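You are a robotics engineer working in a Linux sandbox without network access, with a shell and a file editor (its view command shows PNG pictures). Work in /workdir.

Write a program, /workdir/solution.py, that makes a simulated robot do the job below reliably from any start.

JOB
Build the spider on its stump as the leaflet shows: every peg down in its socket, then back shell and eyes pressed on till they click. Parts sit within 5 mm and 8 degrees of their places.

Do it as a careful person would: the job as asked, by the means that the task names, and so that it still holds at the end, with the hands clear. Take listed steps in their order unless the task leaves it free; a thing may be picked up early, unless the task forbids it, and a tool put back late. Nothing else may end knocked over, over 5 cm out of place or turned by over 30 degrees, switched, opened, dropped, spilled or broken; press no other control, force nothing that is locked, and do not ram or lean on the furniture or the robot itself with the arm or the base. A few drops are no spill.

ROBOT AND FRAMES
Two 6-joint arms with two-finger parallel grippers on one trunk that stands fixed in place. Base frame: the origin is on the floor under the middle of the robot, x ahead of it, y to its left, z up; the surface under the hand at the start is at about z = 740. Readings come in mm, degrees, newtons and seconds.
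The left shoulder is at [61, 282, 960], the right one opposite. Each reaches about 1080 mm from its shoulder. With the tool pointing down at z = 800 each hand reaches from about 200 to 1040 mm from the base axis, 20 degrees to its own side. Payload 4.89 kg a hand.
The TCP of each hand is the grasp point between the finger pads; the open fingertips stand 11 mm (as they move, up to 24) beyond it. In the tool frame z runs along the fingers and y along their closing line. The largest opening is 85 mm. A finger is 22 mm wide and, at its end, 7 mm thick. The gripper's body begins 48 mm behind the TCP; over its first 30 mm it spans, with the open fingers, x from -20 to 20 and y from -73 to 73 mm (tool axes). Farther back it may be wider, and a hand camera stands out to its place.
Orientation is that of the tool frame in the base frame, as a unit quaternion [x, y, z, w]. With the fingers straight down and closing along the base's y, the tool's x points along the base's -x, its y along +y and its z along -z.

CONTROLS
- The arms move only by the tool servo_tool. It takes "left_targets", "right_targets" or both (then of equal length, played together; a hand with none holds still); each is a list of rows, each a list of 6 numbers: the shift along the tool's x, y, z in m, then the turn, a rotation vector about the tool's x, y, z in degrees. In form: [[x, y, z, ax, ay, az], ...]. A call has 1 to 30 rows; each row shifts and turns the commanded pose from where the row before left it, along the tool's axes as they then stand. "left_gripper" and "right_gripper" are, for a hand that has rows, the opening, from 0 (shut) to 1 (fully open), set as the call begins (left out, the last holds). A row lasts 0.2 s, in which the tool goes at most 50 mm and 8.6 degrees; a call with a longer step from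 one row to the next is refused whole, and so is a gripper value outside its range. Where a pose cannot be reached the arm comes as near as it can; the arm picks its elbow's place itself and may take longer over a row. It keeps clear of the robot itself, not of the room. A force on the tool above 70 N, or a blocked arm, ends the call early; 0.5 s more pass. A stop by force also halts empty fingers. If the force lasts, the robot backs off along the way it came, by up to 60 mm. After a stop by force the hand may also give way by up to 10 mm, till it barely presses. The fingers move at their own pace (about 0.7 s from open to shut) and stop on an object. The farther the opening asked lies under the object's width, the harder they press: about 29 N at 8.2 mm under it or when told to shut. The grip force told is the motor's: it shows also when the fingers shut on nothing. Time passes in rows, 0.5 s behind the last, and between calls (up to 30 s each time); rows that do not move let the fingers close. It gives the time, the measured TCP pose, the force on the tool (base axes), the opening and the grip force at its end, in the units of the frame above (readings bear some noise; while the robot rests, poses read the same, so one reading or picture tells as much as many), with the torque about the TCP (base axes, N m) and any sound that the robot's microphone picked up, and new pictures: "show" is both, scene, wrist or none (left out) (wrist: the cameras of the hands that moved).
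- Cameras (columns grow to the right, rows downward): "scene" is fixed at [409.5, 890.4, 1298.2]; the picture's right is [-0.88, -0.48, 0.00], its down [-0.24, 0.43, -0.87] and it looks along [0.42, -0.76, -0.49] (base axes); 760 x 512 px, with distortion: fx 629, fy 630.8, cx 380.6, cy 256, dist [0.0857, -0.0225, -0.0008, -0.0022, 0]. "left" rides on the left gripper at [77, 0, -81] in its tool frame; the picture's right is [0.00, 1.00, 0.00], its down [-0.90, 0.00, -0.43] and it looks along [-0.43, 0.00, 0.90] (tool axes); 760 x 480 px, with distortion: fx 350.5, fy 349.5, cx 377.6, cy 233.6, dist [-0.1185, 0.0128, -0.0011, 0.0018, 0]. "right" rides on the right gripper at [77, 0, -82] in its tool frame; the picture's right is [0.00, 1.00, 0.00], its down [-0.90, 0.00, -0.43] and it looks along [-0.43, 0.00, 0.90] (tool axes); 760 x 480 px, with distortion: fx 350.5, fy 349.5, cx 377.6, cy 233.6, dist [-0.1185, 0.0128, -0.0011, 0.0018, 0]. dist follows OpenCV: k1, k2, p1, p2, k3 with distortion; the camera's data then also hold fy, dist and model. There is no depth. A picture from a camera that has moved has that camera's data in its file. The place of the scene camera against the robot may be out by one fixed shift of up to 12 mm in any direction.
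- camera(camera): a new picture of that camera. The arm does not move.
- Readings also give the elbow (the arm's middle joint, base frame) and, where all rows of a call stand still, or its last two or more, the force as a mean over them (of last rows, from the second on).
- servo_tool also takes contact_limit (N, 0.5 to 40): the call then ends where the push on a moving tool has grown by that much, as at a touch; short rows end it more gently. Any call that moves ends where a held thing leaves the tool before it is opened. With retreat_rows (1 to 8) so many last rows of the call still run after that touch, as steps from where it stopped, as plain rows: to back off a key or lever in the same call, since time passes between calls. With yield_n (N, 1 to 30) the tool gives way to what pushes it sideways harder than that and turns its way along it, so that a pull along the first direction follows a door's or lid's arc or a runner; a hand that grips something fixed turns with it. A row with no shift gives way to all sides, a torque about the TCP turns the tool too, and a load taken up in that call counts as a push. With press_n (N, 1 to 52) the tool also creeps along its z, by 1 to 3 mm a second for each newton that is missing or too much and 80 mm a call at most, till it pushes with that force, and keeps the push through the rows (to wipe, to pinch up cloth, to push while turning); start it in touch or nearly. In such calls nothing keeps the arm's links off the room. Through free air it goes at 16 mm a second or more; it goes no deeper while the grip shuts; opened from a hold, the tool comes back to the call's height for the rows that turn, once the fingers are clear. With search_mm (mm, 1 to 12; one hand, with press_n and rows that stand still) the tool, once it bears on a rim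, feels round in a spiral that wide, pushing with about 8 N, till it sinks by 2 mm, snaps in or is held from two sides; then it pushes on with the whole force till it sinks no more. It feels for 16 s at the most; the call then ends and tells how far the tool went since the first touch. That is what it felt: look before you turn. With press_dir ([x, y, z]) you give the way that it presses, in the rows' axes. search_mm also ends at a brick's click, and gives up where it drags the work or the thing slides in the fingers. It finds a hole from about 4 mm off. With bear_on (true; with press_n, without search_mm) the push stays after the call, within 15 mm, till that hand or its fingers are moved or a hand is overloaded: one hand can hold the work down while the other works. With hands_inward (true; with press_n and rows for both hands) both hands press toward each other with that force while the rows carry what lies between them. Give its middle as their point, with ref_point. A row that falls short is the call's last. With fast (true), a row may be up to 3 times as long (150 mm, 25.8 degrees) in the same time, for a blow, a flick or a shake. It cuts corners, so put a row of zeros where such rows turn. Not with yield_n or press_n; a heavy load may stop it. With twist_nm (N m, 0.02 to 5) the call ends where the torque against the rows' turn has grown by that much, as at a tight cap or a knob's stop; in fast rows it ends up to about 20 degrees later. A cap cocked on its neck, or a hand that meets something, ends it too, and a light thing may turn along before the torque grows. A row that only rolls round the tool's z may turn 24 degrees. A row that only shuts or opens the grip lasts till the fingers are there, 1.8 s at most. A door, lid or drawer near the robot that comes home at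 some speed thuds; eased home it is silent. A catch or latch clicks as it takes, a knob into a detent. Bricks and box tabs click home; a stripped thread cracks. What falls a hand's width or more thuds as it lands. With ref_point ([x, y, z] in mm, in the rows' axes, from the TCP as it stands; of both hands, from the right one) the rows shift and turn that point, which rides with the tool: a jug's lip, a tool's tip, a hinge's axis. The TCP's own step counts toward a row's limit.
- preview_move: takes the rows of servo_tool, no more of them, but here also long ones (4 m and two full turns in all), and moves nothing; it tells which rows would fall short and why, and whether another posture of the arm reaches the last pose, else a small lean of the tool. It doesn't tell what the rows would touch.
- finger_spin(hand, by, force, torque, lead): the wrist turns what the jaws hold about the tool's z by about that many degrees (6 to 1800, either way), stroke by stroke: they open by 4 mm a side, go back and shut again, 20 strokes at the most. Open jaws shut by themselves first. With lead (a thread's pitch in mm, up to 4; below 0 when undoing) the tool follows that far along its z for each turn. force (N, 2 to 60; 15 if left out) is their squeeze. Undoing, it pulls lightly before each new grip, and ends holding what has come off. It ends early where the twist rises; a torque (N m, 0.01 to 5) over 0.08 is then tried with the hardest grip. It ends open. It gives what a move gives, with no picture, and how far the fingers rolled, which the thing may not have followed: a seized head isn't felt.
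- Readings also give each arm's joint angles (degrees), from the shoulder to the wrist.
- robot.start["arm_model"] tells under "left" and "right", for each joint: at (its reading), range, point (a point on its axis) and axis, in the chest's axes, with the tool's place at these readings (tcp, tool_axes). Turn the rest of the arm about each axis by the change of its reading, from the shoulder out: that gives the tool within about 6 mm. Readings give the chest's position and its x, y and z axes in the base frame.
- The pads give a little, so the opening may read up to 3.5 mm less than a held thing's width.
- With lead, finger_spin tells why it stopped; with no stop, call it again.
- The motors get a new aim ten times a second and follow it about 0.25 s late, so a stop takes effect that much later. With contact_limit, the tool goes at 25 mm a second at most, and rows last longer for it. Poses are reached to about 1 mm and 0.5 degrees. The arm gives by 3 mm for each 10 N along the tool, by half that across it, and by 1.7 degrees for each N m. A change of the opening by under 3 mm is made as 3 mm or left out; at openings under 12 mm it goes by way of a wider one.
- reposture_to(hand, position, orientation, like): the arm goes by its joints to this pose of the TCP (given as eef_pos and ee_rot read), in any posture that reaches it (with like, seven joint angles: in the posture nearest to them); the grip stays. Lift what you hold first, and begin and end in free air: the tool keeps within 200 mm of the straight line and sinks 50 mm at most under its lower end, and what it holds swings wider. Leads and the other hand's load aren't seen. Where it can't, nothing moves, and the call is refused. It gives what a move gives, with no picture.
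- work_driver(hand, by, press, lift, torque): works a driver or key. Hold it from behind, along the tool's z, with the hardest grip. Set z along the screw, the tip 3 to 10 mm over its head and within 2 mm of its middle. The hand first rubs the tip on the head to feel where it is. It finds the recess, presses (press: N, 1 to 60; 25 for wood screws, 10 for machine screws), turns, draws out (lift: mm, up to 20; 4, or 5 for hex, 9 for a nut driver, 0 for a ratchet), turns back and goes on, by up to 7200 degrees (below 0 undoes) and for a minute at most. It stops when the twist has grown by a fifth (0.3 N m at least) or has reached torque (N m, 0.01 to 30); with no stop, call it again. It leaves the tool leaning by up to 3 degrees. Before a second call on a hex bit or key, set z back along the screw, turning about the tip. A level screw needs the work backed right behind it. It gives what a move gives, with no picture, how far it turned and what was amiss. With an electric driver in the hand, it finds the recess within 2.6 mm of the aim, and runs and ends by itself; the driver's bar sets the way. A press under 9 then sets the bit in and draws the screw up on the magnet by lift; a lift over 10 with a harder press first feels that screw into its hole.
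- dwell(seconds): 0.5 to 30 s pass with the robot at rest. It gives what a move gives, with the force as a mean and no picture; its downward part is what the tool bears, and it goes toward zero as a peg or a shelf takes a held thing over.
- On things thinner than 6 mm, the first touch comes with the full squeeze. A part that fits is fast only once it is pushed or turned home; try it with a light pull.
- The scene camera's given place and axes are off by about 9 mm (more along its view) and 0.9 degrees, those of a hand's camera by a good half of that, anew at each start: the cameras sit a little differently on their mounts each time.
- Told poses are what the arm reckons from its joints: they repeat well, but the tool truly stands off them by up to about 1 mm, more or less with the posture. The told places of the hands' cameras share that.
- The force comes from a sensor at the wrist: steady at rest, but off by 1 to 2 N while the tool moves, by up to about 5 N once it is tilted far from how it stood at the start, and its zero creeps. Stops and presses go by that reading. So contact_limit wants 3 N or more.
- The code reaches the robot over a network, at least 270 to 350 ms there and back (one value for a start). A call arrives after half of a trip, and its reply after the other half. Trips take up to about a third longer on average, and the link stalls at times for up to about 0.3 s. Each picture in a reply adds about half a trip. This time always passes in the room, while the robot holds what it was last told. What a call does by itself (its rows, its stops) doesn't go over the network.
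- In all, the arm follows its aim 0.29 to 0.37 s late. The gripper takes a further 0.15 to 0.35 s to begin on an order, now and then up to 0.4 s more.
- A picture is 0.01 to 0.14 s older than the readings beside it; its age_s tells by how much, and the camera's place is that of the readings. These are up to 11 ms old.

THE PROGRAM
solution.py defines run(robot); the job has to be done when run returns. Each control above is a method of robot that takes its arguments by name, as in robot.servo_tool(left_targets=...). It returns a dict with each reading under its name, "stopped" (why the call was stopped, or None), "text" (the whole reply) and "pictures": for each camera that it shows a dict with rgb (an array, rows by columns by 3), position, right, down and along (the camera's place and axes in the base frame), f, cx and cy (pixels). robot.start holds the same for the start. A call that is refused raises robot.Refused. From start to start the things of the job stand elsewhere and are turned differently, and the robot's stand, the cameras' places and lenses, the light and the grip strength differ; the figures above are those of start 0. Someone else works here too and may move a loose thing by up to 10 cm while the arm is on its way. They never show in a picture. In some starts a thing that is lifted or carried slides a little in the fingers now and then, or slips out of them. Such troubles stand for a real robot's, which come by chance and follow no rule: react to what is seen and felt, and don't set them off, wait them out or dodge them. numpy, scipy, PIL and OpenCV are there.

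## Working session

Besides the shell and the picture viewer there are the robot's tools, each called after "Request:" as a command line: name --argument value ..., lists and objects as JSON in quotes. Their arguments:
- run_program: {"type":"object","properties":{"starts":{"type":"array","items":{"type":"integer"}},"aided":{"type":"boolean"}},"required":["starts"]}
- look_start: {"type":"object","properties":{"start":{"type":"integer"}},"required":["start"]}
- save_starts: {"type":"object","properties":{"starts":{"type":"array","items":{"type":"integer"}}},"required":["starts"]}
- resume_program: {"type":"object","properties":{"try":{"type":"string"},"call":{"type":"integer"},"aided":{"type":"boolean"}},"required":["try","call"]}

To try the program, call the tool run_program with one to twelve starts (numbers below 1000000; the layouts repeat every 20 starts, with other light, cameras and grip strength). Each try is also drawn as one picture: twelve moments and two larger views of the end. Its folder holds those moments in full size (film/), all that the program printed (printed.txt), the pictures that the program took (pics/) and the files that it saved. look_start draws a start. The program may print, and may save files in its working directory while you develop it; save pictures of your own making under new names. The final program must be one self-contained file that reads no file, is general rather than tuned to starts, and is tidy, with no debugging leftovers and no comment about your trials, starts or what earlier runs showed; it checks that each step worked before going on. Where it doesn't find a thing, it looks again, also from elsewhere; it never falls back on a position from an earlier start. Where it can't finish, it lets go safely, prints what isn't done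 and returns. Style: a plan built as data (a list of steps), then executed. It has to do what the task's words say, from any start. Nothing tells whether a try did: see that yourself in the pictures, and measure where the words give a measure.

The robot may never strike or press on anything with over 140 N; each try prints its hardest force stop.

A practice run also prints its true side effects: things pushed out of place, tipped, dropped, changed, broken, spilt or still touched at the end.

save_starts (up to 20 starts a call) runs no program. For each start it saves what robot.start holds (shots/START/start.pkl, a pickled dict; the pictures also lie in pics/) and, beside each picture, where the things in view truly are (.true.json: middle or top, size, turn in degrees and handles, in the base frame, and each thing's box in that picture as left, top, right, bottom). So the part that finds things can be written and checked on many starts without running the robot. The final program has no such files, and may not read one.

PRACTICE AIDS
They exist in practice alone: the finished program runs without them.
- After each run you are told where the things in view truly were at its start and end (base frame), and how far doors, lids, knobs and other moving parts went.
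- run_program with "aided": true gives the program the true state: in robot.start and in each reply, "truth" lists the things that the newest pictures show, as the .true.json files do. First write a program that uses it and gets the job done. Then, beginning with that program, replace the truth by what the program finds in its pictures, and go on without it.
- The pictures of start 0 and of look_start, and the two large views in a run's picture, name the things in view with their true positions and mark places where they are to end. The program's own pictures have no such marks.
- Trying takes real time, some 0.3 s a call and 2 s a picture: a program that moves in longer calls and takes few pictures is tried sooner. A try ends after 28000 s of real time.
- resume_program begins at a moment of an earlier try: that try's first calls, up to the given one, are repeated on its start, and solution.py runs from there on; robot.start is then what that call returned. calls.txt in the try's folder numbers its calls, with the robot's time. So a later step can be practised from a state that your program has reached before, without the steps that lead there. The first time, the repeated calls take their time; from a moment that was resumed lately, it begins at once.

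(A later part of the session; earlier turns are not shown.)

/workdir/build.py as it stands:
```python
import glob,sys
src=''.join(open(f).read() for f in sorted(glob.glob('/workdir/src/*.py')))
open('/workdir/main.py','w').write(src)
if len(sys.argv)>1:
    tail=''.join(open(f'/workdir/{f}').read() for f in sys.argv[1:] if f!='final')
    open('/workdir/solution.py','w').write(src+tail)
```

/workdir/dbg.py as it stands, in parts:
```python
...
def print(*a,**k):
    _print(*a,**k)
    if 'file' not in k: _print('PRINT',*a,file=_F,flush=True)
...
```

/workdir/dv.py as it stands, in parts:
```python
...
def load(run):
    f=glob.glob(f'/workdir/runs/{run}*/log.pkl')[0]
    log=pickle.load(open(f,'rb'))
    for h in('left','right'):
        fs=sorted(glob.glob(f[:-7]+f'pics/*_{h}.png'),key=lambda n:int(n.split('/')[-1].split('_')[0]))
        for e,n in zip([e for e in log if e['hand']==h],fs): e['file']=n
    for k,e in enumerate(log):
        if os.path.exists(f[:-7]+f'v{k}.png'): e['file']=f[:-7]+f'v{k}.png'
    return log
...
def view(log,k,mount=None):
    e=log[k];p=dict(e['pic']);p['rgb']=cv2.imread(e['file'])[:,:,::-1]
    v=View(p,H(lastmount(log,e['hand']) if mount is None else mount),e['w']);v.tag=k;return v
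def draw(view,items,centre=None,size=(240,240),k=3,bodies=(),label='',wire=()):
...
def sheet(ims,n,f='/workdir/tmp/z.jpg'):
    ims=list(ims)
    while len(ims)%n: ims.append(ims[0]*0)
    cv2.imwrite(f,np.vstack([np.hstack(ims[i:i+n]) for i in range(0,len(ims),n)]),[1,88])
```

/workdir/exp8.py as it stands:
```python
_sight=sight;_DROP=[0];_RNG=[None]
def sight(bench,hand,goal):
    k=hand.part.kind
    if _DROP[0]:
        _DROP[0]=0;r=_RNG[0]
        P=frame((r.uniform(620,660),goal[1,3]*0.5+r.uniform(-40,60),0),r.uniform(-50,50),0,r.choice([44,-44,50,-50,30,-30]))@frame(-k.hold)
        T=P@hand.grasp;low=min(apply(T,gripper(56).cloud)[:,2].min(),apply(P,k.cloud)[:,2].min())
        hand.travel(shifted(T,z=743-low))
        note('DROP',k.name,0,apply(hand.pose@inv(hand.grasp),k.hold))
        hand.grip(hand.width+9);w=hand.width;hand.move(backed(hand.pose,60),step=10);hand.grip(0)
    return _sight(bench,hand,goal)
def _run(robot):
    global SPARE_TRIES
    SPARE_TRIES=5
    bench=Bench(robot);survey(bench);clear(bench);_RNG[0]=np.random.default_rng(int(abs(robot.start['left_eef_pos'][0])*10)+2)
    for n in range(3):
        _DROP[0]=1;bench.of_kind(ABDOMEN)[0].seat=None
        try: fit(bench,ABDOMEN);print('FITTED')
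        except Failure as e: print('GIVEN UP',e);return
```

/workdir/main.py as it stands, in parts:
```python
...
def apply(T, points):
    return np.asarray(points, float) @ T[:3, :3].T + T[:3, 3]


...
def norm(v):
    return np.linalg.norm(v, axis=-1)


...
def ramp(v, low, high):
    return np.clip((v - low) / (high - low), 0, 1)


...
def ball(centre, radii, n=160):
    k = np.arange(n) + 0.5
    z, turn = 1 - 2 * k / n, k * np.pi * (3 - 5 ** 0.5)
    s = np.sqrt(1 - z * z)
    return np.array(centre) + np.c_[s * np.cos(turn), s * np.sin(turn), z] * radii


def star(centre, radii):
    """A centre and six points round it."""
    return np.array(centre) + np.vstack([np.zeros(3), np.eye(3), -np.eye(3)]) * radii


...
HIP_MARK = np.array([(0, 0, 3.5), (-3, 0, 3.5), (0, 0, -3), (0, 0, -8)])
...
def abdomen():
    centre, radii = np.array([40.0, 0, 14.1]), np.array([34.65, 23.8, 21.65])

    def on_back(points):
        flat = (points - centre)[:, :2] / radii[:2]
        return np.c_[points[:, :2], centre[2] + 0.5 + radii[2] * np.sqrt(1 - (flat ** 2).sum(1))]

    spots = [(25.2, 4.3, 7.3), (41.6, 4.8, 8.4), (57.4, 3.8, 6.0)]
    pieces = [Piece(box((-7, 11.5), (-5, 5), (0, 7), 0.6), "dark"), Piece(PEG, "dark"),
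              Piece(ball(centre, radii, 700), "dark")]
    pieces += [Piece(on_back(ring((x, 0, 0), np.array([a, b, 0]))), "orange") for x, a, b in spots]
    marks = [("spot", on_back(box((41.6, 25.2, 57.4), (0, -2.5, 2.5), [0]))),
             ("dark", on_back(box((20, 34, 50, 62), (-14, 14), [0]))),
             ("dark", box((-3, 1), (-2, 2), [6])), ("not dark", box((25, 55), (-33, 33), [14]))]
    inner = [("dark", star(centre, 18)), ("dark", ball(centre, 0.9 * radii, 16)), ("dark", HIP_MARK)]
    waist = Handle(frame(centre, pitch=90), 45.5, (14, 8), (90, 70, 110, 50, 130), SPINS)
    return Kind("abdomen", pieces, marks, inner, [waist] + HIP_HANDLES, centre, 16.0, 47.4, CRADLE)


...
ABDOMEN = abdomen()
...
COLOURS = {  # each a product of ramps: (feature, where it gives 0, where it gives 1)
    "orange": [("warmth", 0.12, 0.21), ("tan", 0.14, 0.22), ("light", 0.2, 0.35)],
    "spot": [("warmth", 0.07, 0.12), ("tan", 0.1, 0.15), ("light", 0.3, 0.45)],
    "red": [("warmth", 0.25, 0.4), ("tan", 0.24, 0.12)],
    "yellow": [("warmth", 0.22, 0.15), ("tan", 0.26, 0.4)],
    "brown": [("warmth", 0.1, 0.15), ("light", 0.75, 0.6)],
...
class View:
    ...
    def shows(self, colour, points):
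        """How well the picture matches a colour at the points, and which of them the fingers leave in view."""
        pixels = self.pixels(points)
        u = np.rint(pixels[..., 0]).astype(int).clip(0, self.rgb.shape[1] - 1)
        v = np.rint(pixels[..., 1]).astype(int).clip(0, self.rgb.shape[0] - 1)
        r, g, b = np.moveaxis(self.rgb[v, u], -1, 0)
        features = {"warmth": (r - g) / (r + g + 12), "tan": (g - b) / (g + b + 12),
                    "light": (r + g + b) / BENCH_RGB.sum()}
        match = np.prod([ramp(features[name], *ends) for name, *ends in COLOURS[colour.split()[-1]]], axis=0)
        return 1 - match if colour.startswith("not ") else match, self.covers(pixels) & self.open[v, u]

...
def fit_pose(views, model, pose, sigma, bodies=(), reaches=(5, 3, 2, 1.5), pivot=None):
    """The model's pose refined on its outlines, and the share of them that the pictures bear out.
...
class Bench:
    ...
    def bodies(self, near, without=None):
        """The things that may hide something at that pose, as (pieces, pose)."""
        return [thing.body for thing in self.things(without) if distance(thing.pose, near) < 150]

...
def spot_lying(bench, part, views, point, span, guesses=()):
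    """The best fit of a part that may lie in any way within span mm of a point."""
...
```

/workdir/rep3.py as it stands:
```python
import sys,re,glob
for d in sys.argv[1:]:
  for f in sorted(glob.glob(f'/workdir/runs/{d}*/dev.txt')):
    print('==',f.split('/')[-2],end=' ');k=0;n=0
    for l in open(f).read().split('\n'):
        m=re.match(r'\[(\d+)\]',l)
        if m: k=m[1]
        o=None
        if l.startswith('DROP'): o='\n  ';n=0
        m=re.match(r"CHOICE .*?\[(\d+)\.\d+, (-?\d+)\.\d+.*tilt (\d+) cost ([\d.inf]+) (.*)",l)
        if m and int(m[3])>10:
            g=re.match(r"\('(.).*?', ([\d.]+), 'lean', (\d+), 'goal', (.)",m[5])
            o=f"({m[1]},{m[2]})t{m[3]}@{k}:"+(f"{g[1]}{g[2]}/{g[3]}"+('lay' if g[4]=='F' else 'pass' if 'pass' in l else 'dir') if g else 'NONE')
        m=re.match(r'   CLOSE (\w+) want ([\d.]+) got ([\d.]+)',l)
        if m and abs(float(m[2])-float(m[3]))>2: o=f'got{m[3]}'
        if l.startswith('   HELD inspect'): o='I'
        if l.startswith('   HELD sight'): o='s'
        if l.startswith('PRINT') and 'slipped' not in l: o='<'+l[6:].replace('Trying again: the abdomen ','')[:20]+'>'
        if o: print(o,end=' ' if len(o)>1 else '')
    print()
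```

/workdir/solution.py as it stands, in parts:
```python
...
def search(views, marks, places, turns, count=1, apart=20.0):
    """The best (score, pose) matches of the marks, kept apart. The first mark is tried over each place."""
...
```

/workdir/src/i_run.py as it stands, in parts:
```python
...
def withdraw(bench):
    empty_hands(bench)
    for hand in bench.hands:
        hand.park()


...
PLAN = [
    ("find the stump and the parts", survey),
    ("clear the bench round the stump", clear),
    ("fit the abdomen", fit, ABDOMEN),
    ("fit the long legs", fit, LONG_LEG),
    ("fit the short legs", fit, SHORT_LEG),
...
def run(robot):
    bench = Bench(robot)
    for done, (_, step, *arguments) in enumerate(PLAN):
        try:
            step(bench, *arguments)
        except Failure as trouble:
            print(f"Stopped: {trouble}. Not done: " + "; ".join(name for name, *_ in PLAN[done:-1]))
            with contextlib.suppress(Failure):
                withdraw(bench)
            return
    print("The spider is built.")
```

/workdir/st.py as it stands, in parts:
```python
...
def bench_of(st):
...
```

Request:
run_program --starts '[1,2,5,12]'

```text
start 1: the program ran to its end; ended at 1911 s after 546 calls; force stops 0; side effects: none; picture: runs/023_start1/film.png
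truly, at the start (base frame, mm): long spider leg middle [832.0, 296.0, 783.0], turned 0.0 degrees; long spider leg middle [832.0, 386.0, 783.0], turned 0.0 degrees; long spider leg middle [832.0, -244.0, 783.0], turned 0.0 degrees; long spider leg middle [832.0, -334.0, 783.0], turned 0.0 degrees; short spider leg middle [823.0, 251.0, 779.0], turned 0.0 degrees; short spider leg middle [823.0, 341.0, 779.0], turned 0.0 degrees; short spider leg middle [823.0, -199.0, 779.0], turned 0.0 degrees; short spider leg middle [823.0, -289.0, 779.0], turned 0.0 degrees; spider feeler middle [803.0, 206.0, 775.0], turned 0.0 degrees; spider feeler middle [803.0, -154.0, 775.0], turned 0.0 degrees; spider abdomen middle [824.0, 456.0, 794.0], turned 0.0 degrees; back shell middle [635.0, -386.0, 755.0], turned 32.0 degrees; spider eye middle [817.0, -424.0, 748.0], turned -104.0 degrees; spider eye middle [987.0, -342.0, 748.0], turned -24.0 degrees
truly, at the end (base frame, mm): long spider leg middle [832.0, 296.0, 783.0], turned 0.0 degrees; long spider leg middle [832.0, 386.0, 783.0], turned 0.0 degrees; long spider leg middle [832.0, -244.0, 783.0], turned 0.0 degrees; long spider leg middle [832.0, -334.0, 783.0], turned 0.0 degrees; short spider leg middle [823.0, 341.0, 779.0], turned 0.0 degrees; short spider leg middle [823.0, -199.0, 779.0], turned 0.0 degrees; short spider leg middle [823.0, -289.0, 779.0], turned 0.0 degrees; spider feeler middle [803.0, 206.0, 775.0], turned 0.0 degrees; spider feeler middle [803.0, -154.0, 775.0], turned 0.0 degrees; spider abdomen middle [592.0, 7.0, 760.0], turned -20.0 degrees; back shell middle [635.0, -386.0, 755.0], turned 32.0 degrees; spider eye middle [817.0, -424.0, 748.0], turned -104.0 degrees; spider eye middle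 [987.0, -342.0, 748.0], turned -24.0 degrees; pen pot middle [1200.0, 476.0, 789.0], turned -90.0 degrees; spider leaflet middle [1023.0, 124.0, 873.0], turned -89.0 degrees
Trying again: the abdomen has slipped out of the fingers.
FITTED
Trying again: the right arm fell short of its goal.
Trying again: the abdomen is not to be seen.
Trying again: the abdomen is not to be seen.
Trying again: the abdomen is not to be seen.
Trying again: the abdomen is not to be seen.
Trying again: the abdomen is not to be seen.
GIVEN UP the tries are used up

start 2: the program ran to its end; ended at 653 s after 222 calls; force stops 0; side effects: none; picture: runs/023_start2/film.png
truly, at the start (base frame, mm): long spider leg middle [832.0, 196.0, 783.0], turned 0.0 degrees; long spider leg middle [832.0, 286.0, 783.0], turned 0.0 degrees; long spider leg middle [832.0, -344.0, 783.0], turned 0.0 degrees; long spider leg middle [832.0, -434.0, 783.0], turned 0.0 degrees; short spider leg middle [823.0, 151.0, 779.0], turned 0.0 degrees; short spider leg middle [823.0, 241.0, 779.0], turned 0.0 degrees; short spider leg middle [823.0, -299.0, 779.0], turned 0.0 degrees; short spider leg middle [823.0, -389.0, 779.0], turned 0.0 degrees; spider feeler middle [803.0, 106.0, 775.0], turned 0.0 degrees; spider feeler middle [803.0, -254.0, 775.0], turned 0.0 degrees; spider abdomen middle [824.0, 356.0, 794.0], turned 0.0 degrees; back shell middle [1039.0, -476.0, 755.0], turned 176.0 degrees; spider eye middle [840.0, -474.0, 748.0], turned 84.0 degrees; spider eye middle [898.0, -208.0, 748.0], turned -85.0 degrees
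truly, at the end (base frame, mm): long spider leg middle [832.0, 196.0, 783.0], turned 0.0 degrees; long spider leg middle [832.0, 286.0, 783.0], turned 0.0 degrees; long spider leg middle [832.0, -344.0, 783.0], turned 0.0 degrees; long spider leg middle [832.0, -434.0, 783.0], turned 0.0 degrees; short spider leg middle [823.0, 151.0, 779.0], turned 0.0 degrees; short spider leg middle [823.0, 241.0, 779.0], turned 0.0 degrees; short spider leg middle [823.0, -299.0, 779.0], turned 0.0 degrees; short spider leg middle [823.0, -389.0, 779.0], turned 0.0 degrees; spider feeler middle [803.0, 106.0, 775.0], turned 0.0 degrees; spider feeler middle [803.0, -254.0, 775.0], turned 0.0 degrees; spider abdomen middle [891.0, -75.0, 792.0], turned 0.0 degrees; back shell middle [1039.0, -476.0, 755.0], turned 176.0 degrees; spider eye middle [840.0, -474.0, 748.0], turned 84.0 degrees; spider eye middle [589.0, -1.0, 748.0], turned -85.0 degrees; spider leaflet middle [1112.0, -95.0, 873.0], turned -100.0 degrees
Trying again: the abdomen has slipped out of the fingers.
FITTED
Trying again: the abdomen has slipped out of the fingers.
FITTED
Trying again: the abdomen has slipped out of the fingers.
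FITTED

start 5: the program ran to its end; ended at 795 s after 271 calls; force stops 0; side effects: none; picture: runs/023_start5/film.png
truly, at the start (base frame, mm): long spider leg middle [832.0, 296.0, 783.0], turned 0.0 degrees; long spider leg middle [832.0, 386.0, 783.0], turned 0.0 degrees; long spider leg middle [832.0, -244.0, 783.0], turned 0.0 degrees; long spider leg middle [832.0, -334.0, 783.0], turned 0.0 degrees; short spider leg middle [823.0, 251.0, 779.0], turned 0.0 degrees; short spider leg middle [823.0, 341.0, 779.0], turned 0.0 degrees; short spider leg middle [823.0, -199.0, 779.0], turned 0.0 degrees; short spider leg middle [823.0, -289.0, 779.0], turned 0.0 degrees; spider feeler middle [803.0, 206.0, 775.0], turned 0.0 degrees; spider feeler middle [803.0, -154.0, 775.0], turned 0.0 degrees; spider abdomen middle [824.0, 456.0, 794.0], turned 0.0 degrees; back shell middle [731.0, -442.0, 755.0], turned 73.0 degrees; spider eye middle [741.0, -327.0, 748.0], turned -69.0 degrees; spider eye middle [946.0, -310.0, 748.0], turned -149.0 degrees
truly, at the end (base frame, mm): long spider leg middle [832.0, 296.0, 783.0], turned 0.0 degrees; long spider leg middle [832.0, -244.0, 783.0], turned 0.0 degrees; long spider leg middle [832.0, -334.0, 783.0], turned 0.0 degrees; short spider leg middle [823.0, 251.0, 779.0], turned 0.0 degrees; short spider leg middle [823.0, -199.0, 779.0], turned 0.0 degrees; short spider leg middle [823.0, -289.0, 779.0], turned 0.0 degrees; spider feeler middle [803.0, 206.0, 775.0], turned 0.0 degrees; spider feeler middle [803.0, -154.0, 775.0], turned 0.0 degrees; spider abdomen middle [891.0, 26.0, 792.0], turned 0.0 degrees; back shell middle [731.0, -442.0, 755.0], turned 73.0 degrees; spider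 eye middle [741.0, -327.0, 748.0], turned -69.0 degrees; spider eye middle [946.0, -310.0, 748.0], turned -149.0 degrees; spider leaflet middle [1127.0, 37.0, 873.0], turned -99.0 degrees
Trying again: the abdomen has slipped out of the fingers.
FITTED
Trying again: the abdomen has slipped out of the fingers.
FITTED
Trying again: the abdomen has slipped out of the fingers.
FITTED

start 12: the program ran to its end; ended at 617 s after 214 calls; force stops 0; side effects: none; picture: runs/023_start12/film.png
truly, at the start (base frame, mm): long spider leg middle [832.0, 296.0, 783.0], turned 0.0 degrees; long spider leg middle [832.0, 386.0, 783.0], turned 0.0 degrees; long spider leg middle [832.0, -244.0, 783.0], turned 0.0 degrees; long spider leg middle [832.0, -334.0, 783.0], turned 0.0 degrees; short spider leg middle [823.0, 251.0, 779.0], turned 0.0 degrees; short spider leg middle [823.0, 341.0, 779.0], turned 0.0 degrees; short spider leg middle [823.0, -199.0, 779.0], turned 0.0 degrees; short spider leg middle [823.0, -289.0, 779.0], turned 0.0 degrees; spider feeler middle [803.0, 206.0, 775.0], turned 0.0 degrees; spider feeler middle [803.0, -154.0, 775.0], turned 0.0 degrees; spider abdomen middle [824.0, 456.0, 794.0], turned 0.0 degrees; back shell middle [907.0, -430.0, 755.0], turned -93.0 degrees; spider eye middle [654.0, -392.0, 748.0], turned 46.0 degrees; spider eye middle [976.0, -144.0, 748.0], turned -114.0 degrees
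truly, at the end (base frame, mm): long spider leg middle [832.0, 296.0, 783.0], turned 0.0 degrees; long spider leg middle [832.0, 386.0, 783.0], turned 0.0 degrees; long spider leg middle [832.0, -244.0, 783.0], turned 0.0 degrees; long spider leg middle [832.0, -334.0, 783.0], turned 0.0 degrees; short spider leg middle [823.0, 251.0, 779.0], turned 0.0 degrees; short spider leg middle [823.0, 341.0, 779.0], turned 0.0 degrees; short spider leg middle [823.0, -199.0, 779.0], turned 0.0 degrees; short spider leg middle [823.0, -289.0, 779.0], turned 0.0 degrees; spider feeler middle [803.0, 206.0, 775.0], turned 0.0 degrees; spider feeler middle [803.0, -154.0, 775.0], turned 0.0 degrees; spider abdomen middle [891.0, 25.0, 792.0], turned 0.0 degrees; back shell middle [907.0, -430.0, 755.0], turned -93.0 degrees; spider eye middle [654.0, -392.0, 748.0], turned 46.0 degrees; spider eye middle [976.0, -144.0, 748.0], turned -114.0 degrees; spider leaflet middle [1095.0, 115.0, 873.0], turned -75.0 degrees
Trying again: the abdomen has slipped out of the fingers.
FITTED
Trying again: the abdomen has slipped out of the fingers.
FITTED
Trying again: the abdomen has slipped out of the fingers.
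FITTED
```

```bash
cd /workdir && python3 rep3.py 023 | cut -c1-420
```

```text
== 023_start1 
   (680,58)t56@33:l47.4/47dir got40.8 Iss<FITTED> <Trying again: the ri> <is not to be seen.> <is not to be seen.> <is not to be seen.> <is not to be seen.> <is not to be seen.> <GIVEN UP the tries a> 
== 023_start12 
   (648,28)t56@33:r47.4/37dir got41.6 Is<FITTED> 
   (642,22)t56@51:r47.4/36dir got41.2 Is<FITTED> 
   (620,7)t44@69:l47.4/36dir got44.4 Is<FITTED> 
== 023_start2 
   (647,-40)t44@35:l47.4/36dir got44.5 Is<FITTED> 
   (662,-11)t57@52:r47.4/36dir got41.3 Is<FITTED> 
   (627,-55)t23@70:r47.4/14dir Is<FITTED> 
== 023_start5 
   (638,-35)t44@38:l47.4/36dir got44.6 Is<FITTED> 
   (629,54)t17@55:r47.4/14dir IsssIssssIs<FITTED> 
   (605,-49)t44@83:l47.4/36dir got44.6 Is<FITTED> 
```

```bash
cd /workdir && grep -E "^SPOT|^PRINT|! call" runs/023_start1/dev.txt | awk '/fell short/{n=1} n' | cut -c1-130 | head -12; cat > t55.py <<'E'
from dv import *
ims=[]
log=load('023_start1_' if 0 else '023_start1/'[:-1]+'/');sp=[s for e in log for s in e.get('spots',[])]
tgt=np.array((592,7,761.))
sp=[s for s in sp if s['pose'] is not None and s['span']<100 and norm(apply(s['pose'],ABDOMEN.hold)-tgt)<15]
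s=sp[0];print(len(sp),s['views'])
for k in s['views'][:4]: ims.append(draw(view(log,k),[(ABDOMEN,s['pose'])],tgt,(220,220),1,label=str(k)))
sheet(ims,4)
E
sed -i "s#load('023_start1_' if 0 else '023_start1/'\[:-1\]+'/')#load('023_start1/../023_start1'[:10]+'')#" t55.py; sed -i "s#f=glob.glob(f'/workdir/runs/{run}\*/log.pkl')\[0\]#f=sorted(glob.glob(f'/workdir/runs/{run}*/log.pkl'),key=len)[0]#" dv.py; python3 t55.py
```

```text
PRINT Trying again: the right arm fell short of its goal.
   ! call 120 361.9 set_down<empty_hands ['stopped in row 20 (right hand): the force on the tool changed by as much as'] [593.4, -
SPOT abdomen [596.04, -1.26, 760.0] 300 0.2 ([577.6, 6.8, 768.7], 143)
SPOT abdomen [640.0, -150.0, 760.0] 300 0.28 ([587.0, -7.5, 766.0], 130)
SPOT abdomen [640.0, 150.0, 760.0] 300 0.25 ([575.2, 12.3, 761.7], 152)
SPOT abdomen [940.0, -150.0, 760.0] 300 0.0 False
SPOT abdomen [940.0, 150.0, 760.0] 300 0.27 ([979.9, 119.0, 767.1], 115)
SPOT abdomen [640.0, -450.0, 760.0] 300 0.18 ([448.5, -453.6, 770.6], 75)
SPOT abdomen [640.0, 450.0, 760.0] 300 0.14 ([462.5, 398.6, 768.8], 91)
SPOT abdomen [940.0, -450.0, 760.0] 300 0.26 ([1195.2, -388.8, 766.3], 65)
SPOT abdomen [940.0, 450.0, 760.0] 300 0.25 ([1177.4, 470.0, 767.6], 105)
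PRINT Trying again: the abdomen is not to be seen.
4 [87, 88, 89, 90]
```

View /workdir/tmp/z.jpg

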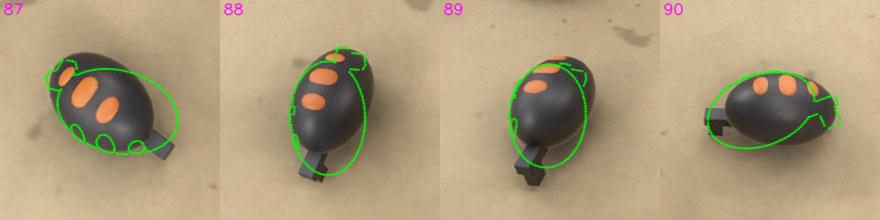

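```bash
cd /workdir && python3 - <<'E'
def sub(p,a,b):
    s=open(p).read();assert s.count(a)==1,(p,a);open(p,'w').write(s.replace(a,b))
sub('src/c_vision.py','''        match = np.prod([ramp(features[name], *ends) for name, *ends in COLOURS[colour.split()[-1]]], axis=0)
''','''        match = sum(np.prod([ramp(features[name], *ends) for name, *ends in COLOURS[word]], axis=0)
                    for word in colour.split() if word in COLOURS).clip(0, 1)
''')
sub('src/c_vision.py','''        """How well the picture matches a colour at the points, and which of them the fingers leave in view."""
''','''        """How well the picture matches a colour ("a", "a or b", "not a") at the points, and which are in view."""
''')
sub('src/b_models.py','''    inner = [("dark", star(centre, 18)), ("dark", ball(centre, 0.9 * radii, 16)), ("dark", HIP_MARK)]
''','''    inner = [("dark or orange", star(centre, 18)), ("dark or orange", ball(centre, 0.9 * radii, 16)),
             ("dark", HIP_MARK)]
''')
E
python3 build.py dbg.py exp8.py; awk 'length>120' main.py
cat > t58.py <<'E'
from st import *
from dv import load,view
for run in sys.argv[1:]:
    log=load(run);sp=[s for e in log for s in e.get('spots',[]) if s['kind']=='abdomen' and s['span']>100];out=[]
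    for s in sp[:6]:
        b,p=bench_of(s['state']);V=[view(log,k) for k in s['views']]
        old=0 if s['pose'] is None else fit_pose(V,ABDOMEN,s['pose'],(0,)*6,b.bodies(s['pose'],p),(1.5,)).support
        r=spot_lying(b,p,V,s['point'],220)
        out.append(f"{old:.2f}>{r.support:.2f}"+('' if r.pose is None else f"({apply(r.pose,ABDOMEN.hold)[0]:.0f},{apply(r.pose,ABDOMEN.hold)[1]:.0f})"))
    print(run[4:],*out,flush=True)
E
python3 t58.py 023_start1 023_start2 023_start5 022_start15 022_start8 021_start7 021_start1 & python3 t58.py 021_start10 021_start13 022_start10 022_start7 020_start3 020_start14 020_start9; wait
```

```text
start10 0.48>0.49(920,-53) 0.89>0.89(953,44) 0.96>0.96(571,83) 0.26>0.31(849,-8) 0.48>0.49(887,-22) 0.20>0.22(847,-27)
start1 0.75>0.76(681,58) 0.20>0.84(599,5) 0.30>0.33(589,-7) 0.24>0.77(597,6) 0.00>0.00 0.26>0.29(978,121)
start13 0.82>0.82(991,-12) 0.92>0.93(600,4) 0.82>0.82(901,-77)
start2 0.82>0.81(647,-41) 0.82>0.81(663,-12) 0.79>0.79(628,-55)
start10 0.80>0.79(928,81) 0.90>0.90(949,-53) 0.89>0.91(940,15)
start5 0.25>0.28(630,-38) 0.30>0.32(628,-32) 0.86>0.86(629,55) 0.84>0.83(606,-50)
start7 0.92>0.92(783,176) 0.26>0.26(903,40) 0.26>0.26(904,40) 0.34>0.33(910,43) 0.81>0.81(926,113)
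start15 0.28>0.27(798,183) 0.26>0.46(816,184) 0.57>0.70(815,181) 0.26>0.35(806,180) 0.28>0.37(814,185) 0.28>0.33(806,180)
start3 0.57>0.56(891,-34) 0.25>0.27(864,-29) 0.45>0.45(891,-33) 0.75>0.73(892,-34) 0.44>0.70(891,-34) 0.51>0.51(892,-33)
start8 0.71>0.71(946,26) 0.81>0.81(623,-25) 0.58>0.56(944,-61) 0.76>0.75(948,213) 0.93>0.93(555,-8)
start14 0.27>0.65(915,122) 0.28>0.70(915,122) 0.66>0.65(915,121) 0.78>0.78(545,100) 0.20>0.79(548,96) 0.69>0.71(548,96)
start7 0.95>0.96(785,189) 0.34>0.35(863,102) 0.39>0.26(872,102) 0.30>0.27(1193,-340) 0.30>0.29(861,108) 0.46>0.43(865,86)
start9 0.84>0.83(970,119) 0.83>0.45(559,-129) 0.76>0.78(579,4)
start1 0.87>0.88(808,138) 0.86>0.86(595,12) 0.28>0.75(885,201) 0.31>0.62(885,200) 0.83>0.83(635,55)
```

```bash
cd /workdir && python3 - <<'E'
def sub(p,a,b):
    s=open(p).read();assert s.count(a)==1,(p,a);open(p,'w').write(s.replace(a,b))
sub('src/i_run.py','''            print(f"Stopped: {trouble}. Not done: " + "; ".join(name for name, *_ in PLAN[done:-1]))
            with contextlib.suppress(Failure):
                withdraw(bench)
            return
''','''            undone = [name for name, *_ in PLAN[done:]]
            with contextlib.suppress(Failure):
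                withdraw(bench)
                undone.pop()
            print(f"Stopped: {trouble}. Not done: {'; '.join(undone) or 'nothing'}.")
            return
''')
E
python3 build.py final && cp -r src tmp/src_024 && python3 - <<'E'
import ast,re,collections
s=open('/workdir/solution.py').read();t=ast.parse(s)
used=collections.Counter()
for n in ast.walk(t):
    if isinstance(n,ast.Name) and isinstance(n.ctx,ast.Load): used[n.id]+=1
    if isinstance(n,ast.Attribute) and isinstance(n.ctx,ast.Load): used[n.attr]+=1
defs=set()
for n in ast.walk(t):
    if isinstance(n,(ast.FunctionDef,ast.ClassDef)): defs.add(n.name)
    if isinstance(n,(ast.Import,ast.ImportFrom)): defs|={a.asname or a.name for a in n.names}
    if isinstance(n,ast.Name) and isinstance(n.ctx,ast.Store): defs.add(n.id)
    if isinstance(n,ast.Attribute) and isinstance(n.ctx,ast.Store): defs.add(n.attr)
    if isinstance(n,ast.arg): defs.add(n.arg)
print('unused:',sorted(d for d in defs if not used[d]))
print(len(s.split('\n')),'lines; longest',max(map(len,s.split('\n'))))
print([l.strip()[:90] for l in s.split('\n') if re.search(r'truth|open\(|pickle|debug|TODO|earlier|imwrite|print\(',l)])
E
```

```text
unused: ['_']
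1687 lines; longest 119
['print(f"Trying again: {trouble}.")', 'print(f"Stopped: {trouble}. Not done: {\'; \'.join(undone) or \'nothing\'}.")', 'print("The spider is built.")']
```

Request:
run_program --starts '[101,102,103,104,105,106,107,108]'

```text
start 101: the program ran to its end; ended at 1043 s after 411 calls; force stops 0; side effects: none; picture: runs/024_start101/film.png
truly, at the start (base frame, mm): long spider leg middle [832.0, 296.0, 783.0], turned 0.0 degrees; long spider leg middle [832.0, 386.0, 783.0], turned 0.0 degrees; long spider leg middle [832.0, -244.0, 783.0], turned 0.0 degrees; long spider leg middle [832.0, -334.0, 783.0], turned 0.0 degrees; short spider leg middle [823.0, 251.0, 779.0], turned 0.0 degrees; short spider leg middle [823.0, 341.0, 779.0], turned 0.0 degrees; short spider leg middle [823.0, -199.0, 779.0], turned 0.0 degrees; short spider leg middle [823.0, -289.0, 779.0], turned 0.0 degrees; spider feeler middle [803.0, 206.0, 775.0], turned 0.0 degrees; spider feeler middle [803.0, -154.0, 775.0], turned 0.0 degrees; spider abdomen middle [824.0, 456.0, 794.0], turned 0.0 degrees; back shell middle [635.0, -385.0, 755.0], turned 32.0 degrees; spider eye middle [817.0, -424.0, 748.0], turned -104.0 degrees; spider eye middle [987.0, -342.0, 748.0], turned -24.0 degrees
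truly, at the end (base frame, mm): long spider leg middle [886.0, -29.0, 783.0], turned -42.0 degrees; long spider leg middle [885.0, 83.0, 783.0], turned 45.0 degrees; long spider leg middle [764.0, 81.0, 783.0], turned 138.0 degrees; long spider leg middle [764.0, -29.0, 783.0], turned -138.0 degrees; short spider leg middle [845.0, 96.0, 779.0], turned 74.0 degrees; short spider leg middle [805.0, 96.0, 779.0], turned 106.0 degrees; short spider leg middle [845.0, -44.0, 779.0], turned -74.0 degrees; short spider leg middle [805.0, -44.0, 779.0], turned -106.0 degrees; spider feeler middle [730.0, 6.0, 775.0], turned -174.0 degrees; spider feeler middle [730.0, 45.0, 775.0], turned 174.0 degrees; spider abdomen middle [891.0, 26.0, 793.0], turned 0.0 degrees; back shell middle [825.0, 26.0, 804.0], turned 32.0 degrees; spider eye middle [779.0, 38.0, 807.0], turned -30.0 degrees; spider eye middle [779.0, 14.0, 807.0], turned -98.0 degrees
The spider is built.

start 102: the program ran to its end; ended at 943 s after 388 calls; force stops 0; side effects: none; picture: runs/024_start102/film.png
truly, at the start (base frame, mm): long spider leg middle [832.0, 196.0, 783.0], turned 0.0 degrees; long spider leg middle [832.0, 286.0, 783.0], turned 0.0 degrees; long spider leg middle [832.0, -344.0, 783.0], turned 0.0 degrees; long spider leg middle [832.0, -434.0, 783.0], turned 0.0 degrees; short spider leg middle [823.0, 151.0, 779.0], turned 0.0 degrees; short spider leg middle [823.0, 241.0, 779.0], turned 0.0 degrees; short spider leg middle [823.0, -299.0, 779.0], turned 0.0 degrees; short spider leg middle [823.0, -389.0, 779.0], turned 0.0 degrees; spider feeler middle [803.0, 106.0, 775.0], turned 0.0 degrees; spider feeler middle [803.0, -254.0, 775.0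], turned 0.0 degrees; spider abdomen middle [824.0, 356.0, 794.0], turned 0.0 degrees; back shell middle [1039.0, -477.0, 755.0], turned 176.0 degrees; spider eye middle [840.0, -474.0, 748.0], turned 84.0 degrees; spider eye middle [898.0, -208.0, 748.0], turned -86.0 degrees
truly, at the end (base frame, mm): long spider leg middle [764.0, -129.0, 783.0], turned -138.0 degrees; long spider leg middle [764.0, -19.0, 783.0], turned 138.0 degrees; long spider leg middle [886.0, -20.0, 783.0], turned 42.0 degrees; long spider leg middle [886.0, -129.0, 783.0], turned -42.0 degrees; short spider leg middle [805.0, -4.0, 779.0], turned 106.0 degrees; short spider leg middle [845.0, -4.0, 779.0], turned 74.0 degrees; short spider leg middle [805.0, -145.0, 779.0], turned -106.0 degrees; short spider leg middle [845.0, -145.0, 779.0], turned -74.0 degrees; spider feeler middle [730.0, -94.0, 775.0], turned -174.0 degrees; spider feeler middle [730.0, -55.0, 775.0], turned 174.0 degrees; spider abdomen middle [891.0, -74.0, 793.0], turned 0.0 degrees; back shell middle [825.0, -74.0, 804.0], turned 175.0 degrees; spider eye middle [779.0, -62.0, 807.0], turned 157.0 degrees; spider eye middle [779.0, -87.0, 807.0], turned -98.0 degrees
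The spider is built.

start 103: the program ran to its end; ended at 922 s after 381 calls; force stops 0; side effects: none; picture: runs/024_start103/film.png
truly, at the start (base frame, mm): long spider leg middle [832.0, 246.0, 783.0], turned 0.0 degrees; long spider leg middle [832.0, 336.0, 783.0], turned 0.0 degrees; long spider leg middle [832.0, -294.0, 783.0], turned 0.0 degrees; long spider leg middle [832.0, -384.0, 783.0], turned 0.0 degrees; short spider leg middle [823.0, 201.0, 779.0], turned 0.0 degrees; short spider leg middle [823.0, 291.0, 779.0], turned 0.0 degrees; short spider leg middle [823.0, -249.0, 779.0], turned 0.0 degrees; short spider leg middle [823.0, -339.0, 779.0], turned 0.0 degrees; spider feeler middle [803.0, 156.0, 775.0], turned 0.0 degrees; spider feeler middle [803.0, -204.0, 775.0], turned 0.0 degrees; spider abdomen middle [824.0, 406.0, 794.0], turned 0.0 degrees; back shell middle [607.0, -410.0, 755.0], turned -131.0 degrees; spider eye middle [681.0, -369.0, 748.0], turned -111.0 degrees; spider eye middle [871.0, -522.0, 748.0], turned 150.0 degrees
truly, at the end (base frame, mm): long spider leg middle [764.0, -79.0, 783.0], turned -138.0 degrees; long spider leg middle [764.0, 31.0, 783.0], turned 138.0 degrees; long spider leg middle [886.0, -79.0, 783.0], turned -42.0 degrees; long spider leg middle [886.0, 31.0, 783.0], turned 42.0 degrees; short spider leg middle [805.0, 46.0, 779.0], turned 106.0 degrees; short spider leg middle [845.0, 46.0, 779.0], turned 74.0 degrees; short spider leg middle [845.0, -94.0, 779.0], turned -74.0 degrees; short spider leg middle [805.0, -94.0, 779.0], turned -106.0 degrees; spider feeler middle [730.0, -43.0, 775.0], turned -174.0 degrees; spider feeler middle [730.0,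 -4.0, 775.0], turned 174.0 degrees; spider abdomen middle [891.0, -24.0, 793.0], turned 0.0 degrees; back shell middle [825.0, -24.0, 804.0], turned -131.0 degrees; spider eye middle [779.0, -37.0, 807.0], turned 173.0 degrees; spider eye middle [779.0, -11.0, 807.0], turned -133.0 degrees
The spider is built.

start 104: the program ran to its end; ended at 994 s after 426 calls; force stops 0; side effects: none; picture: runs/024_start104/film.png
truly, at the start (base frame, mm): long spider leg middle [832.0, 396.0, 783.0], turned 0.0 degrees; long spider leg middle [832.0, 486.0, 783.0], turned 0.0 degrees; long spider leg middle [832.0, -144.0, 783.0], turned 0.0 degrees; long spider leg middle [832.0, -234.0, 783.0], turned 0.0 degrees; short spider leg middle [823.0, 351.0, 779.0], turned 0.0 degrees; short spider leg middle [823.0, 441.0, 779.0], turned 0.0 degrees; short spider leg middle [823.0, -99.0, 779.0], turned 0.0 degrees; short spider leg middle [823.0, -189.0, 779.0], turned 0.0 degrees; spider feeler middle [803.0, 306.0, 775.0], turned 0.0 degrees; spider feeler middle [803.0, -54.0, 775.0], turned 0.0 degrees; spider abdomen middle [824.0, 556.0, 794.0], turned 0.0 degrees; back shell middle [685.0, -85.0, 755.0], turned -69.0 degrees; spider eye middle [875.0, -358.0, 748.0], turned 151.0 degrees; spider eye middle [1097.0, -310.0, 748.0], turned -64.0 degrees
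truly, at the end (base frame, mm): long spider leg middle [764.0, 181.0, 783.0], turned 138.0 degrees; long spider leg middle [886.0, 180.0, 783.0], turned 42.0 degrees; long spider leg middle [886.0, 71.0, 783.0], turned -42.0 degrees; long spider leg middle [764.0, 71.0, 783.0], turned -138.0 degrees; short spider leg middle [805.0, 196.0, 779.0], turned 106.0 degrees; short spider leg middle [845.0, 196.0, 779.0], turned 74.0 degrees; short spider leg middle [845.0, 55.0, 779.0], turned -74.0 degrees; short spider leg middle [805.0, 55.0, 779.0], turned -106.0 degrees; spider feeler middle [730.0, 107.0, 775.0], turned -174.0 degrees; spider feeler middle [730.0, 145.0, 775.0], turned 174.0 degrees; spider abdomen middle [891.0, 126.0, 792.0], turned 0.0 degrees; back shell middle [825.0, 126.0, 804.0], turned -70.0 degrees; spider eye middle [779.0, 138.0, 807.0], turned -143.0 degrees; spider eye middle [779.0, 113.0, 807.0], turned -142.0 degrees; clip box middle [658.0, -723.0, 754.0], turned -86.0 degrees; shipping label middle [765.0, -708.0, 815.0], turned -90.0 degrees
The spider is built.

start 105: the program ran to its end; ended at 1170 s after 478 calls; force stops 0; side effects: none; picture: runs/024_start105/film.png
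truly, at the start (base frame, mm): long spider leg middle [832.0, 296.0, 783.0], turned 0.0 degrees; long spider leg middle [832.0, 386.0, 783.0], turned 0.0 degrees; long spider leg middle [832.0, -244.0, 783.0], turned 0.0 degrees; long spider leg middle [832.0, -334.0, 783.0], turned 0.0 degrees; short spider leg middle [823.0, 251.0, 779.0], turned 0.0 degrees; short spider leg middle [823.0, 341.0, 779.0], turned 0.0 degrees; short spider leg middle [823.0, -199.0, 779.0], turned 0.0 degrees; short spider leg middle [823.0, -289.0, 779.0], turned 0.0 degrees; spider feeler middle [803.0, 206.0, 775.0], turned 0.0 degrees; spider feeler middle [803.0, -154.0, 775.0], turned 0.0 degrees; spider abdomen middle [824.0, 456.0, 794.0], turned 0.0 degrees; back shell middle [731.0, -443.0, 755.0], turned 73.0 degrees; spider eye middle [741.0, -327.0, 748.0], turned -69.0 degrees; spider eye middle [946.0, -311.0, 748.0], turned -149.0 degrees
truly, at the end (base frame, mm): long spider leg middle [886.0, 81.0, 783.0], turned 42.0 degrees; long spider leg middle [764.0, 81.0, 783.0], turned 138.0 degrees; long spider leg middle [886.0, -29.0, 783.0], turned -42.0 degrees; long spider leg middle [764.0, -29.0, 783.0], turned -138.0 degrees; short spider leg middle [845.0, 96.0, 779.0], turned 74.0 degrees; short spider leg middle [805.0, 96.0, 779.0], turned 106.0 degrees; short spider leg middle [805.0, -45.0, 779.0], turned -106.0 degrees; short spider leg middle [845.0, -45.0, 779.0], turned -74.0 degrees; spider feeler middle [730.0, 6.0, 775.0], turned -174.0 degrees; spider feeler middle [730.0, 45.0, 775.0], turned 174.0 degrees; spider abdomen middle [891.0, 26.0, 793.0], turned 0.0 degrees; back shell middle [825.0, 26.0, 804.0], turned 43.0 degrees; spider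 eye middle [779.0, 38.0, 807.0], turned 7.0 degrees; spider eye middle [779.0, 13.0, 807.0], turned 133.0 degrees
Trying again: the feeler has slipped out of the fingers.
The spider is built.

start 106: the program ran to its end; ended at 963 s after 378 calls; force stops 0; side effects: none; picture: runs/024_start106/film.png
truly, at the start (base frame, mm): long spider leg middle [832.0, 346.0, 783.0], turned 0.0 degrees; long spider leg middle [832.0, 436.0, 783.0], turned 0.0 degrees; long spider leg middle [832.0, -194.0, 783.0], turned 0.0 degrees; long spider leg middle [832.0, -284.0, 783.0], turned 0.0 degrees; short spider leg middle [823.0, 301.0, 779.0], turned 0.0 degrees; short spider leg middle [823.0, 391.0, 779.0], turned 0.0 degrees; short spider leg middle [823.0, -149.0, 779.0], turned 0.0 degrees; short spider leg middle [823.0, -239.0, 779.0], turned 0.0 degrees; spider feeler middle [803.0, 256.0, 775.0], turned 0.0 degrees; spider feeler middle [803.0, -104.0, 775.0], turned 0.0 degrees; spider abdomen middle [824.0, 506.0, 794.0], turned 0.0 degrees; back shell middle [754.0, -418.0, 755.0], turned -90.0 degrees; spider eye middle [622.0, -254.0, 748.0], turned -163.0 degrees; spider eye middle [958.0, -212.0, 748.0], turned 13.0 degrees
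truly, at the end (base frame, mm): long spider leg middle [886.0, 21.0, 783.0], turned -42.0 degrees; long spider leg middle [886.0, 131.0, 783.0], turned 42.0 degrees; long spider leg middle [764.0, 21.0, 783.0], turned -138.0 degrees; long spider leg middle [764.0, 130.0, 783.0], turned 138.0 degrees; short spider leg middle [805.0, 146.0, 779.0], turned 106.0 degrees; short spider leg middle [845.0, 146.0, 779.0], turned 74.0 degrees; short spider leg middle [845.0, 5.0, 779.0], turned -74.0 degrees; short spider leg middle [805.0, 5.0, 779.0], turned -106.0 degrees; spider feeler middle [730.0, 56.0, 775.0], turned -174.0 degrees; spider feeler middle [730.0, 95.0, 775.0], turned 174.0 degrees; spider abdomen middle [891.0, 75.0, 793.0], turned 0.0 degrees; back shell middle [825.0, 76.0, 804.0], turned -90.0 degrees; spider eye middle [779.0, 88.0, 807.0], turned -84.0 degrees; spider eye middle [779.0, 63.0, 807.0], turned -78.0 degrees; shipping label middle [765.0, -758.0, 815.0], turned -90.0 degrees; clip box middle [658.0, -773.0, 754.0], turned -86.0 degrees
The spider is built.

start 107: the program ran to its end; ended at 1059 s after 426 calls; force stops 0; side effects: none; picture: runs/024_start107/film.png
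truly, at the start (base frame, mm): long spider leg middle [832.0, 346.0, 783.0], turned 0.0 degrees; long spider leg middle [832.0, 436.0, 783.0], turned 0.0 degrees; long spider leg middle [832.0, -194.0, 783.0], turned 0.0 degrees; long spider leg middle [832.0, -284.0, 783.0], turned 0.0 degrees; short spider leg middle [823.0, 301.0, 779.0], turned 0.0 degrees; short spider leg middle [823.0, 391.0, 779.0], turned 0.0 degrees; short spider leg middle [823.0, -149.0, 779.0], turned 0.0 degrees; short spider leg middle [823.0, -239.0, 779.0], turned 0.0 degrees; spider feeler middle [803.0, 256.0, 775.0], turned 0.0 degrees; spider feeler middle [803.0, -104.0, 775.0], turned 0.0 degrees; spider abdomen middle [824.0, 506.0, 794.0], turned 0.0 degrees; back shell middle [644.0, -152.0, 755.0], turned -36.0 degrees; spider eye middle [770.0, -409.0, 748.0], turned -171.0 degrees; spider eye middle [993.0, -254.0, 748.0], turned -142.0 degrees; spider leaflet middle [1044.0, 47.0, 873.0], turned -99.0 degrees
truly, at the end (base frame, mm): long spider leg middle [887.0, 22.0, 783.0], turned -41.0 degrees; long spider leg middle [886.0, 131.0, 783.0], turned 42.0 degrees; long spider leg middle [764.0, 21.0, 783.0], turned -138.0 degrees; long spider leg middle [764.0, 131.0, 783.0], turned 138.0 degrees; short spider leg middle [845.0, 146.0, 779.0], turned 74.0 degrees; short spider leg middle [805.0, 146.0, 779.0], turned 106.0 degrees; short spider leg middle [805.0, 6.0, 779.0], turned -106.0 degrees; short spider leg middle [846.0, 6.0, 779.0], turned -74.0 degrees; spider feeler middle [730.0, 56.0, 775.0], turned -174.0 degrees; spider feeler middle [730.0, 95.0, 775.0], turned 174.0 degrees; spider abdomen middle [891.0, 76.0, 793.0], turned 0.0 degrees;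 back shell middle [825.0, 76.0, 804.0], turned -36.0 degrees; spider eye middle [779.0, 88.0, 807.0], turned -94.0 degrees; spider eye middle [779.0, 63.0, 807.0], turned -54.0 degrees; shipping label middle [765.0, -758.0, 815.0], turned -90.0 degrees; clip box middle [658.0, -773.0, 754.0], turned -86.0 degrees
The spider is built.

start 108: the program ran to its end; ended at 1007 s after 411 calls; force stops 0; side effects: none; picture: runs/024_start108/film.png
truly, at the start (base frame, mm): long spider leg middle [832.0, 296.0, 783.0], turned 0.0 degrees; long spider leg middle [832.0, 386.0, 783.0], turned 0.0 degrees; long spider leg middle [832.0, -244.0, 783.0], turned 0.0 degrees; long spider leg middle [832.0, -334.0, 783.0], turned 0.0 degrees; short spider leg middle [823.0, 251.0, 779.0], turned 0.0 degrees; short spider leg middle [823.0, 341.0, 779.0], turned 0.0 degrees; short spider leg middle [823.0, -199.0, 779.0], turned 0.0 degrees; short spider leg middle [823.0, -289.0, 779.0], turned 0.0 degrees; spider feeler middle [803.0, 206.0, 775.0], turned 0.0 degrees; spider feeler middle [803.0, -154.0, 775.0], turned 0.0 degrees; spider abdomen middle [824.0, 456.0, 794.0], turned 0.0 degrees; back shell middle [901.0, -505.0, 755.0], turned 135.0 degrees; spider eye middle [945.0, -365.0, 748.0], turned -104.0 degrees; spider eye middle [872.0, -162.0, 748.0], turned 160.0 degrees
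truly, at the end (base frame, mm): long spider leg middle [887.0, 81.0, 783.0], turned 42.0 degrees; long spider leg middle [764.0, -29.0, 783.0], turned -138.0 degrees; long spider leg middle [764.0, 81.0, 783.0], turned 138.0 degrees; long spider leg middle [886.0, -29.0, 783.0], turned -42.0 degrees; short spider leg middle [805.0, 96.0, 779.0], turned 106.0 degrees; short spider leg middle [845.0, 96.0, 779.0], turned 74.0 degrees; short spider leg middle [805.0, -45.0, 779.0], turned -106.0 degrees; short spider leg middle [845.0, -45.0, 779.0], turned -74.0 degrees; spider feeler middle [730.0, 6.0, 775.0], turned -174.0 degrees; spider feeler middle [730.0, 45.0, 775.0], turned 174.0 degrees; spider abdomen middle [891.0, 26.0, 793.0], turned 0.0 degrees; back shell middle [825.0, 26.0, 804.0], turned 135.0 degrees; spider eye middle [779.0, 13.0, 807.0], turned 178.0 degrees; spider eye middle [779.0, 38.0, 807.0], turned -127.0 degrees
The spider is built.
```

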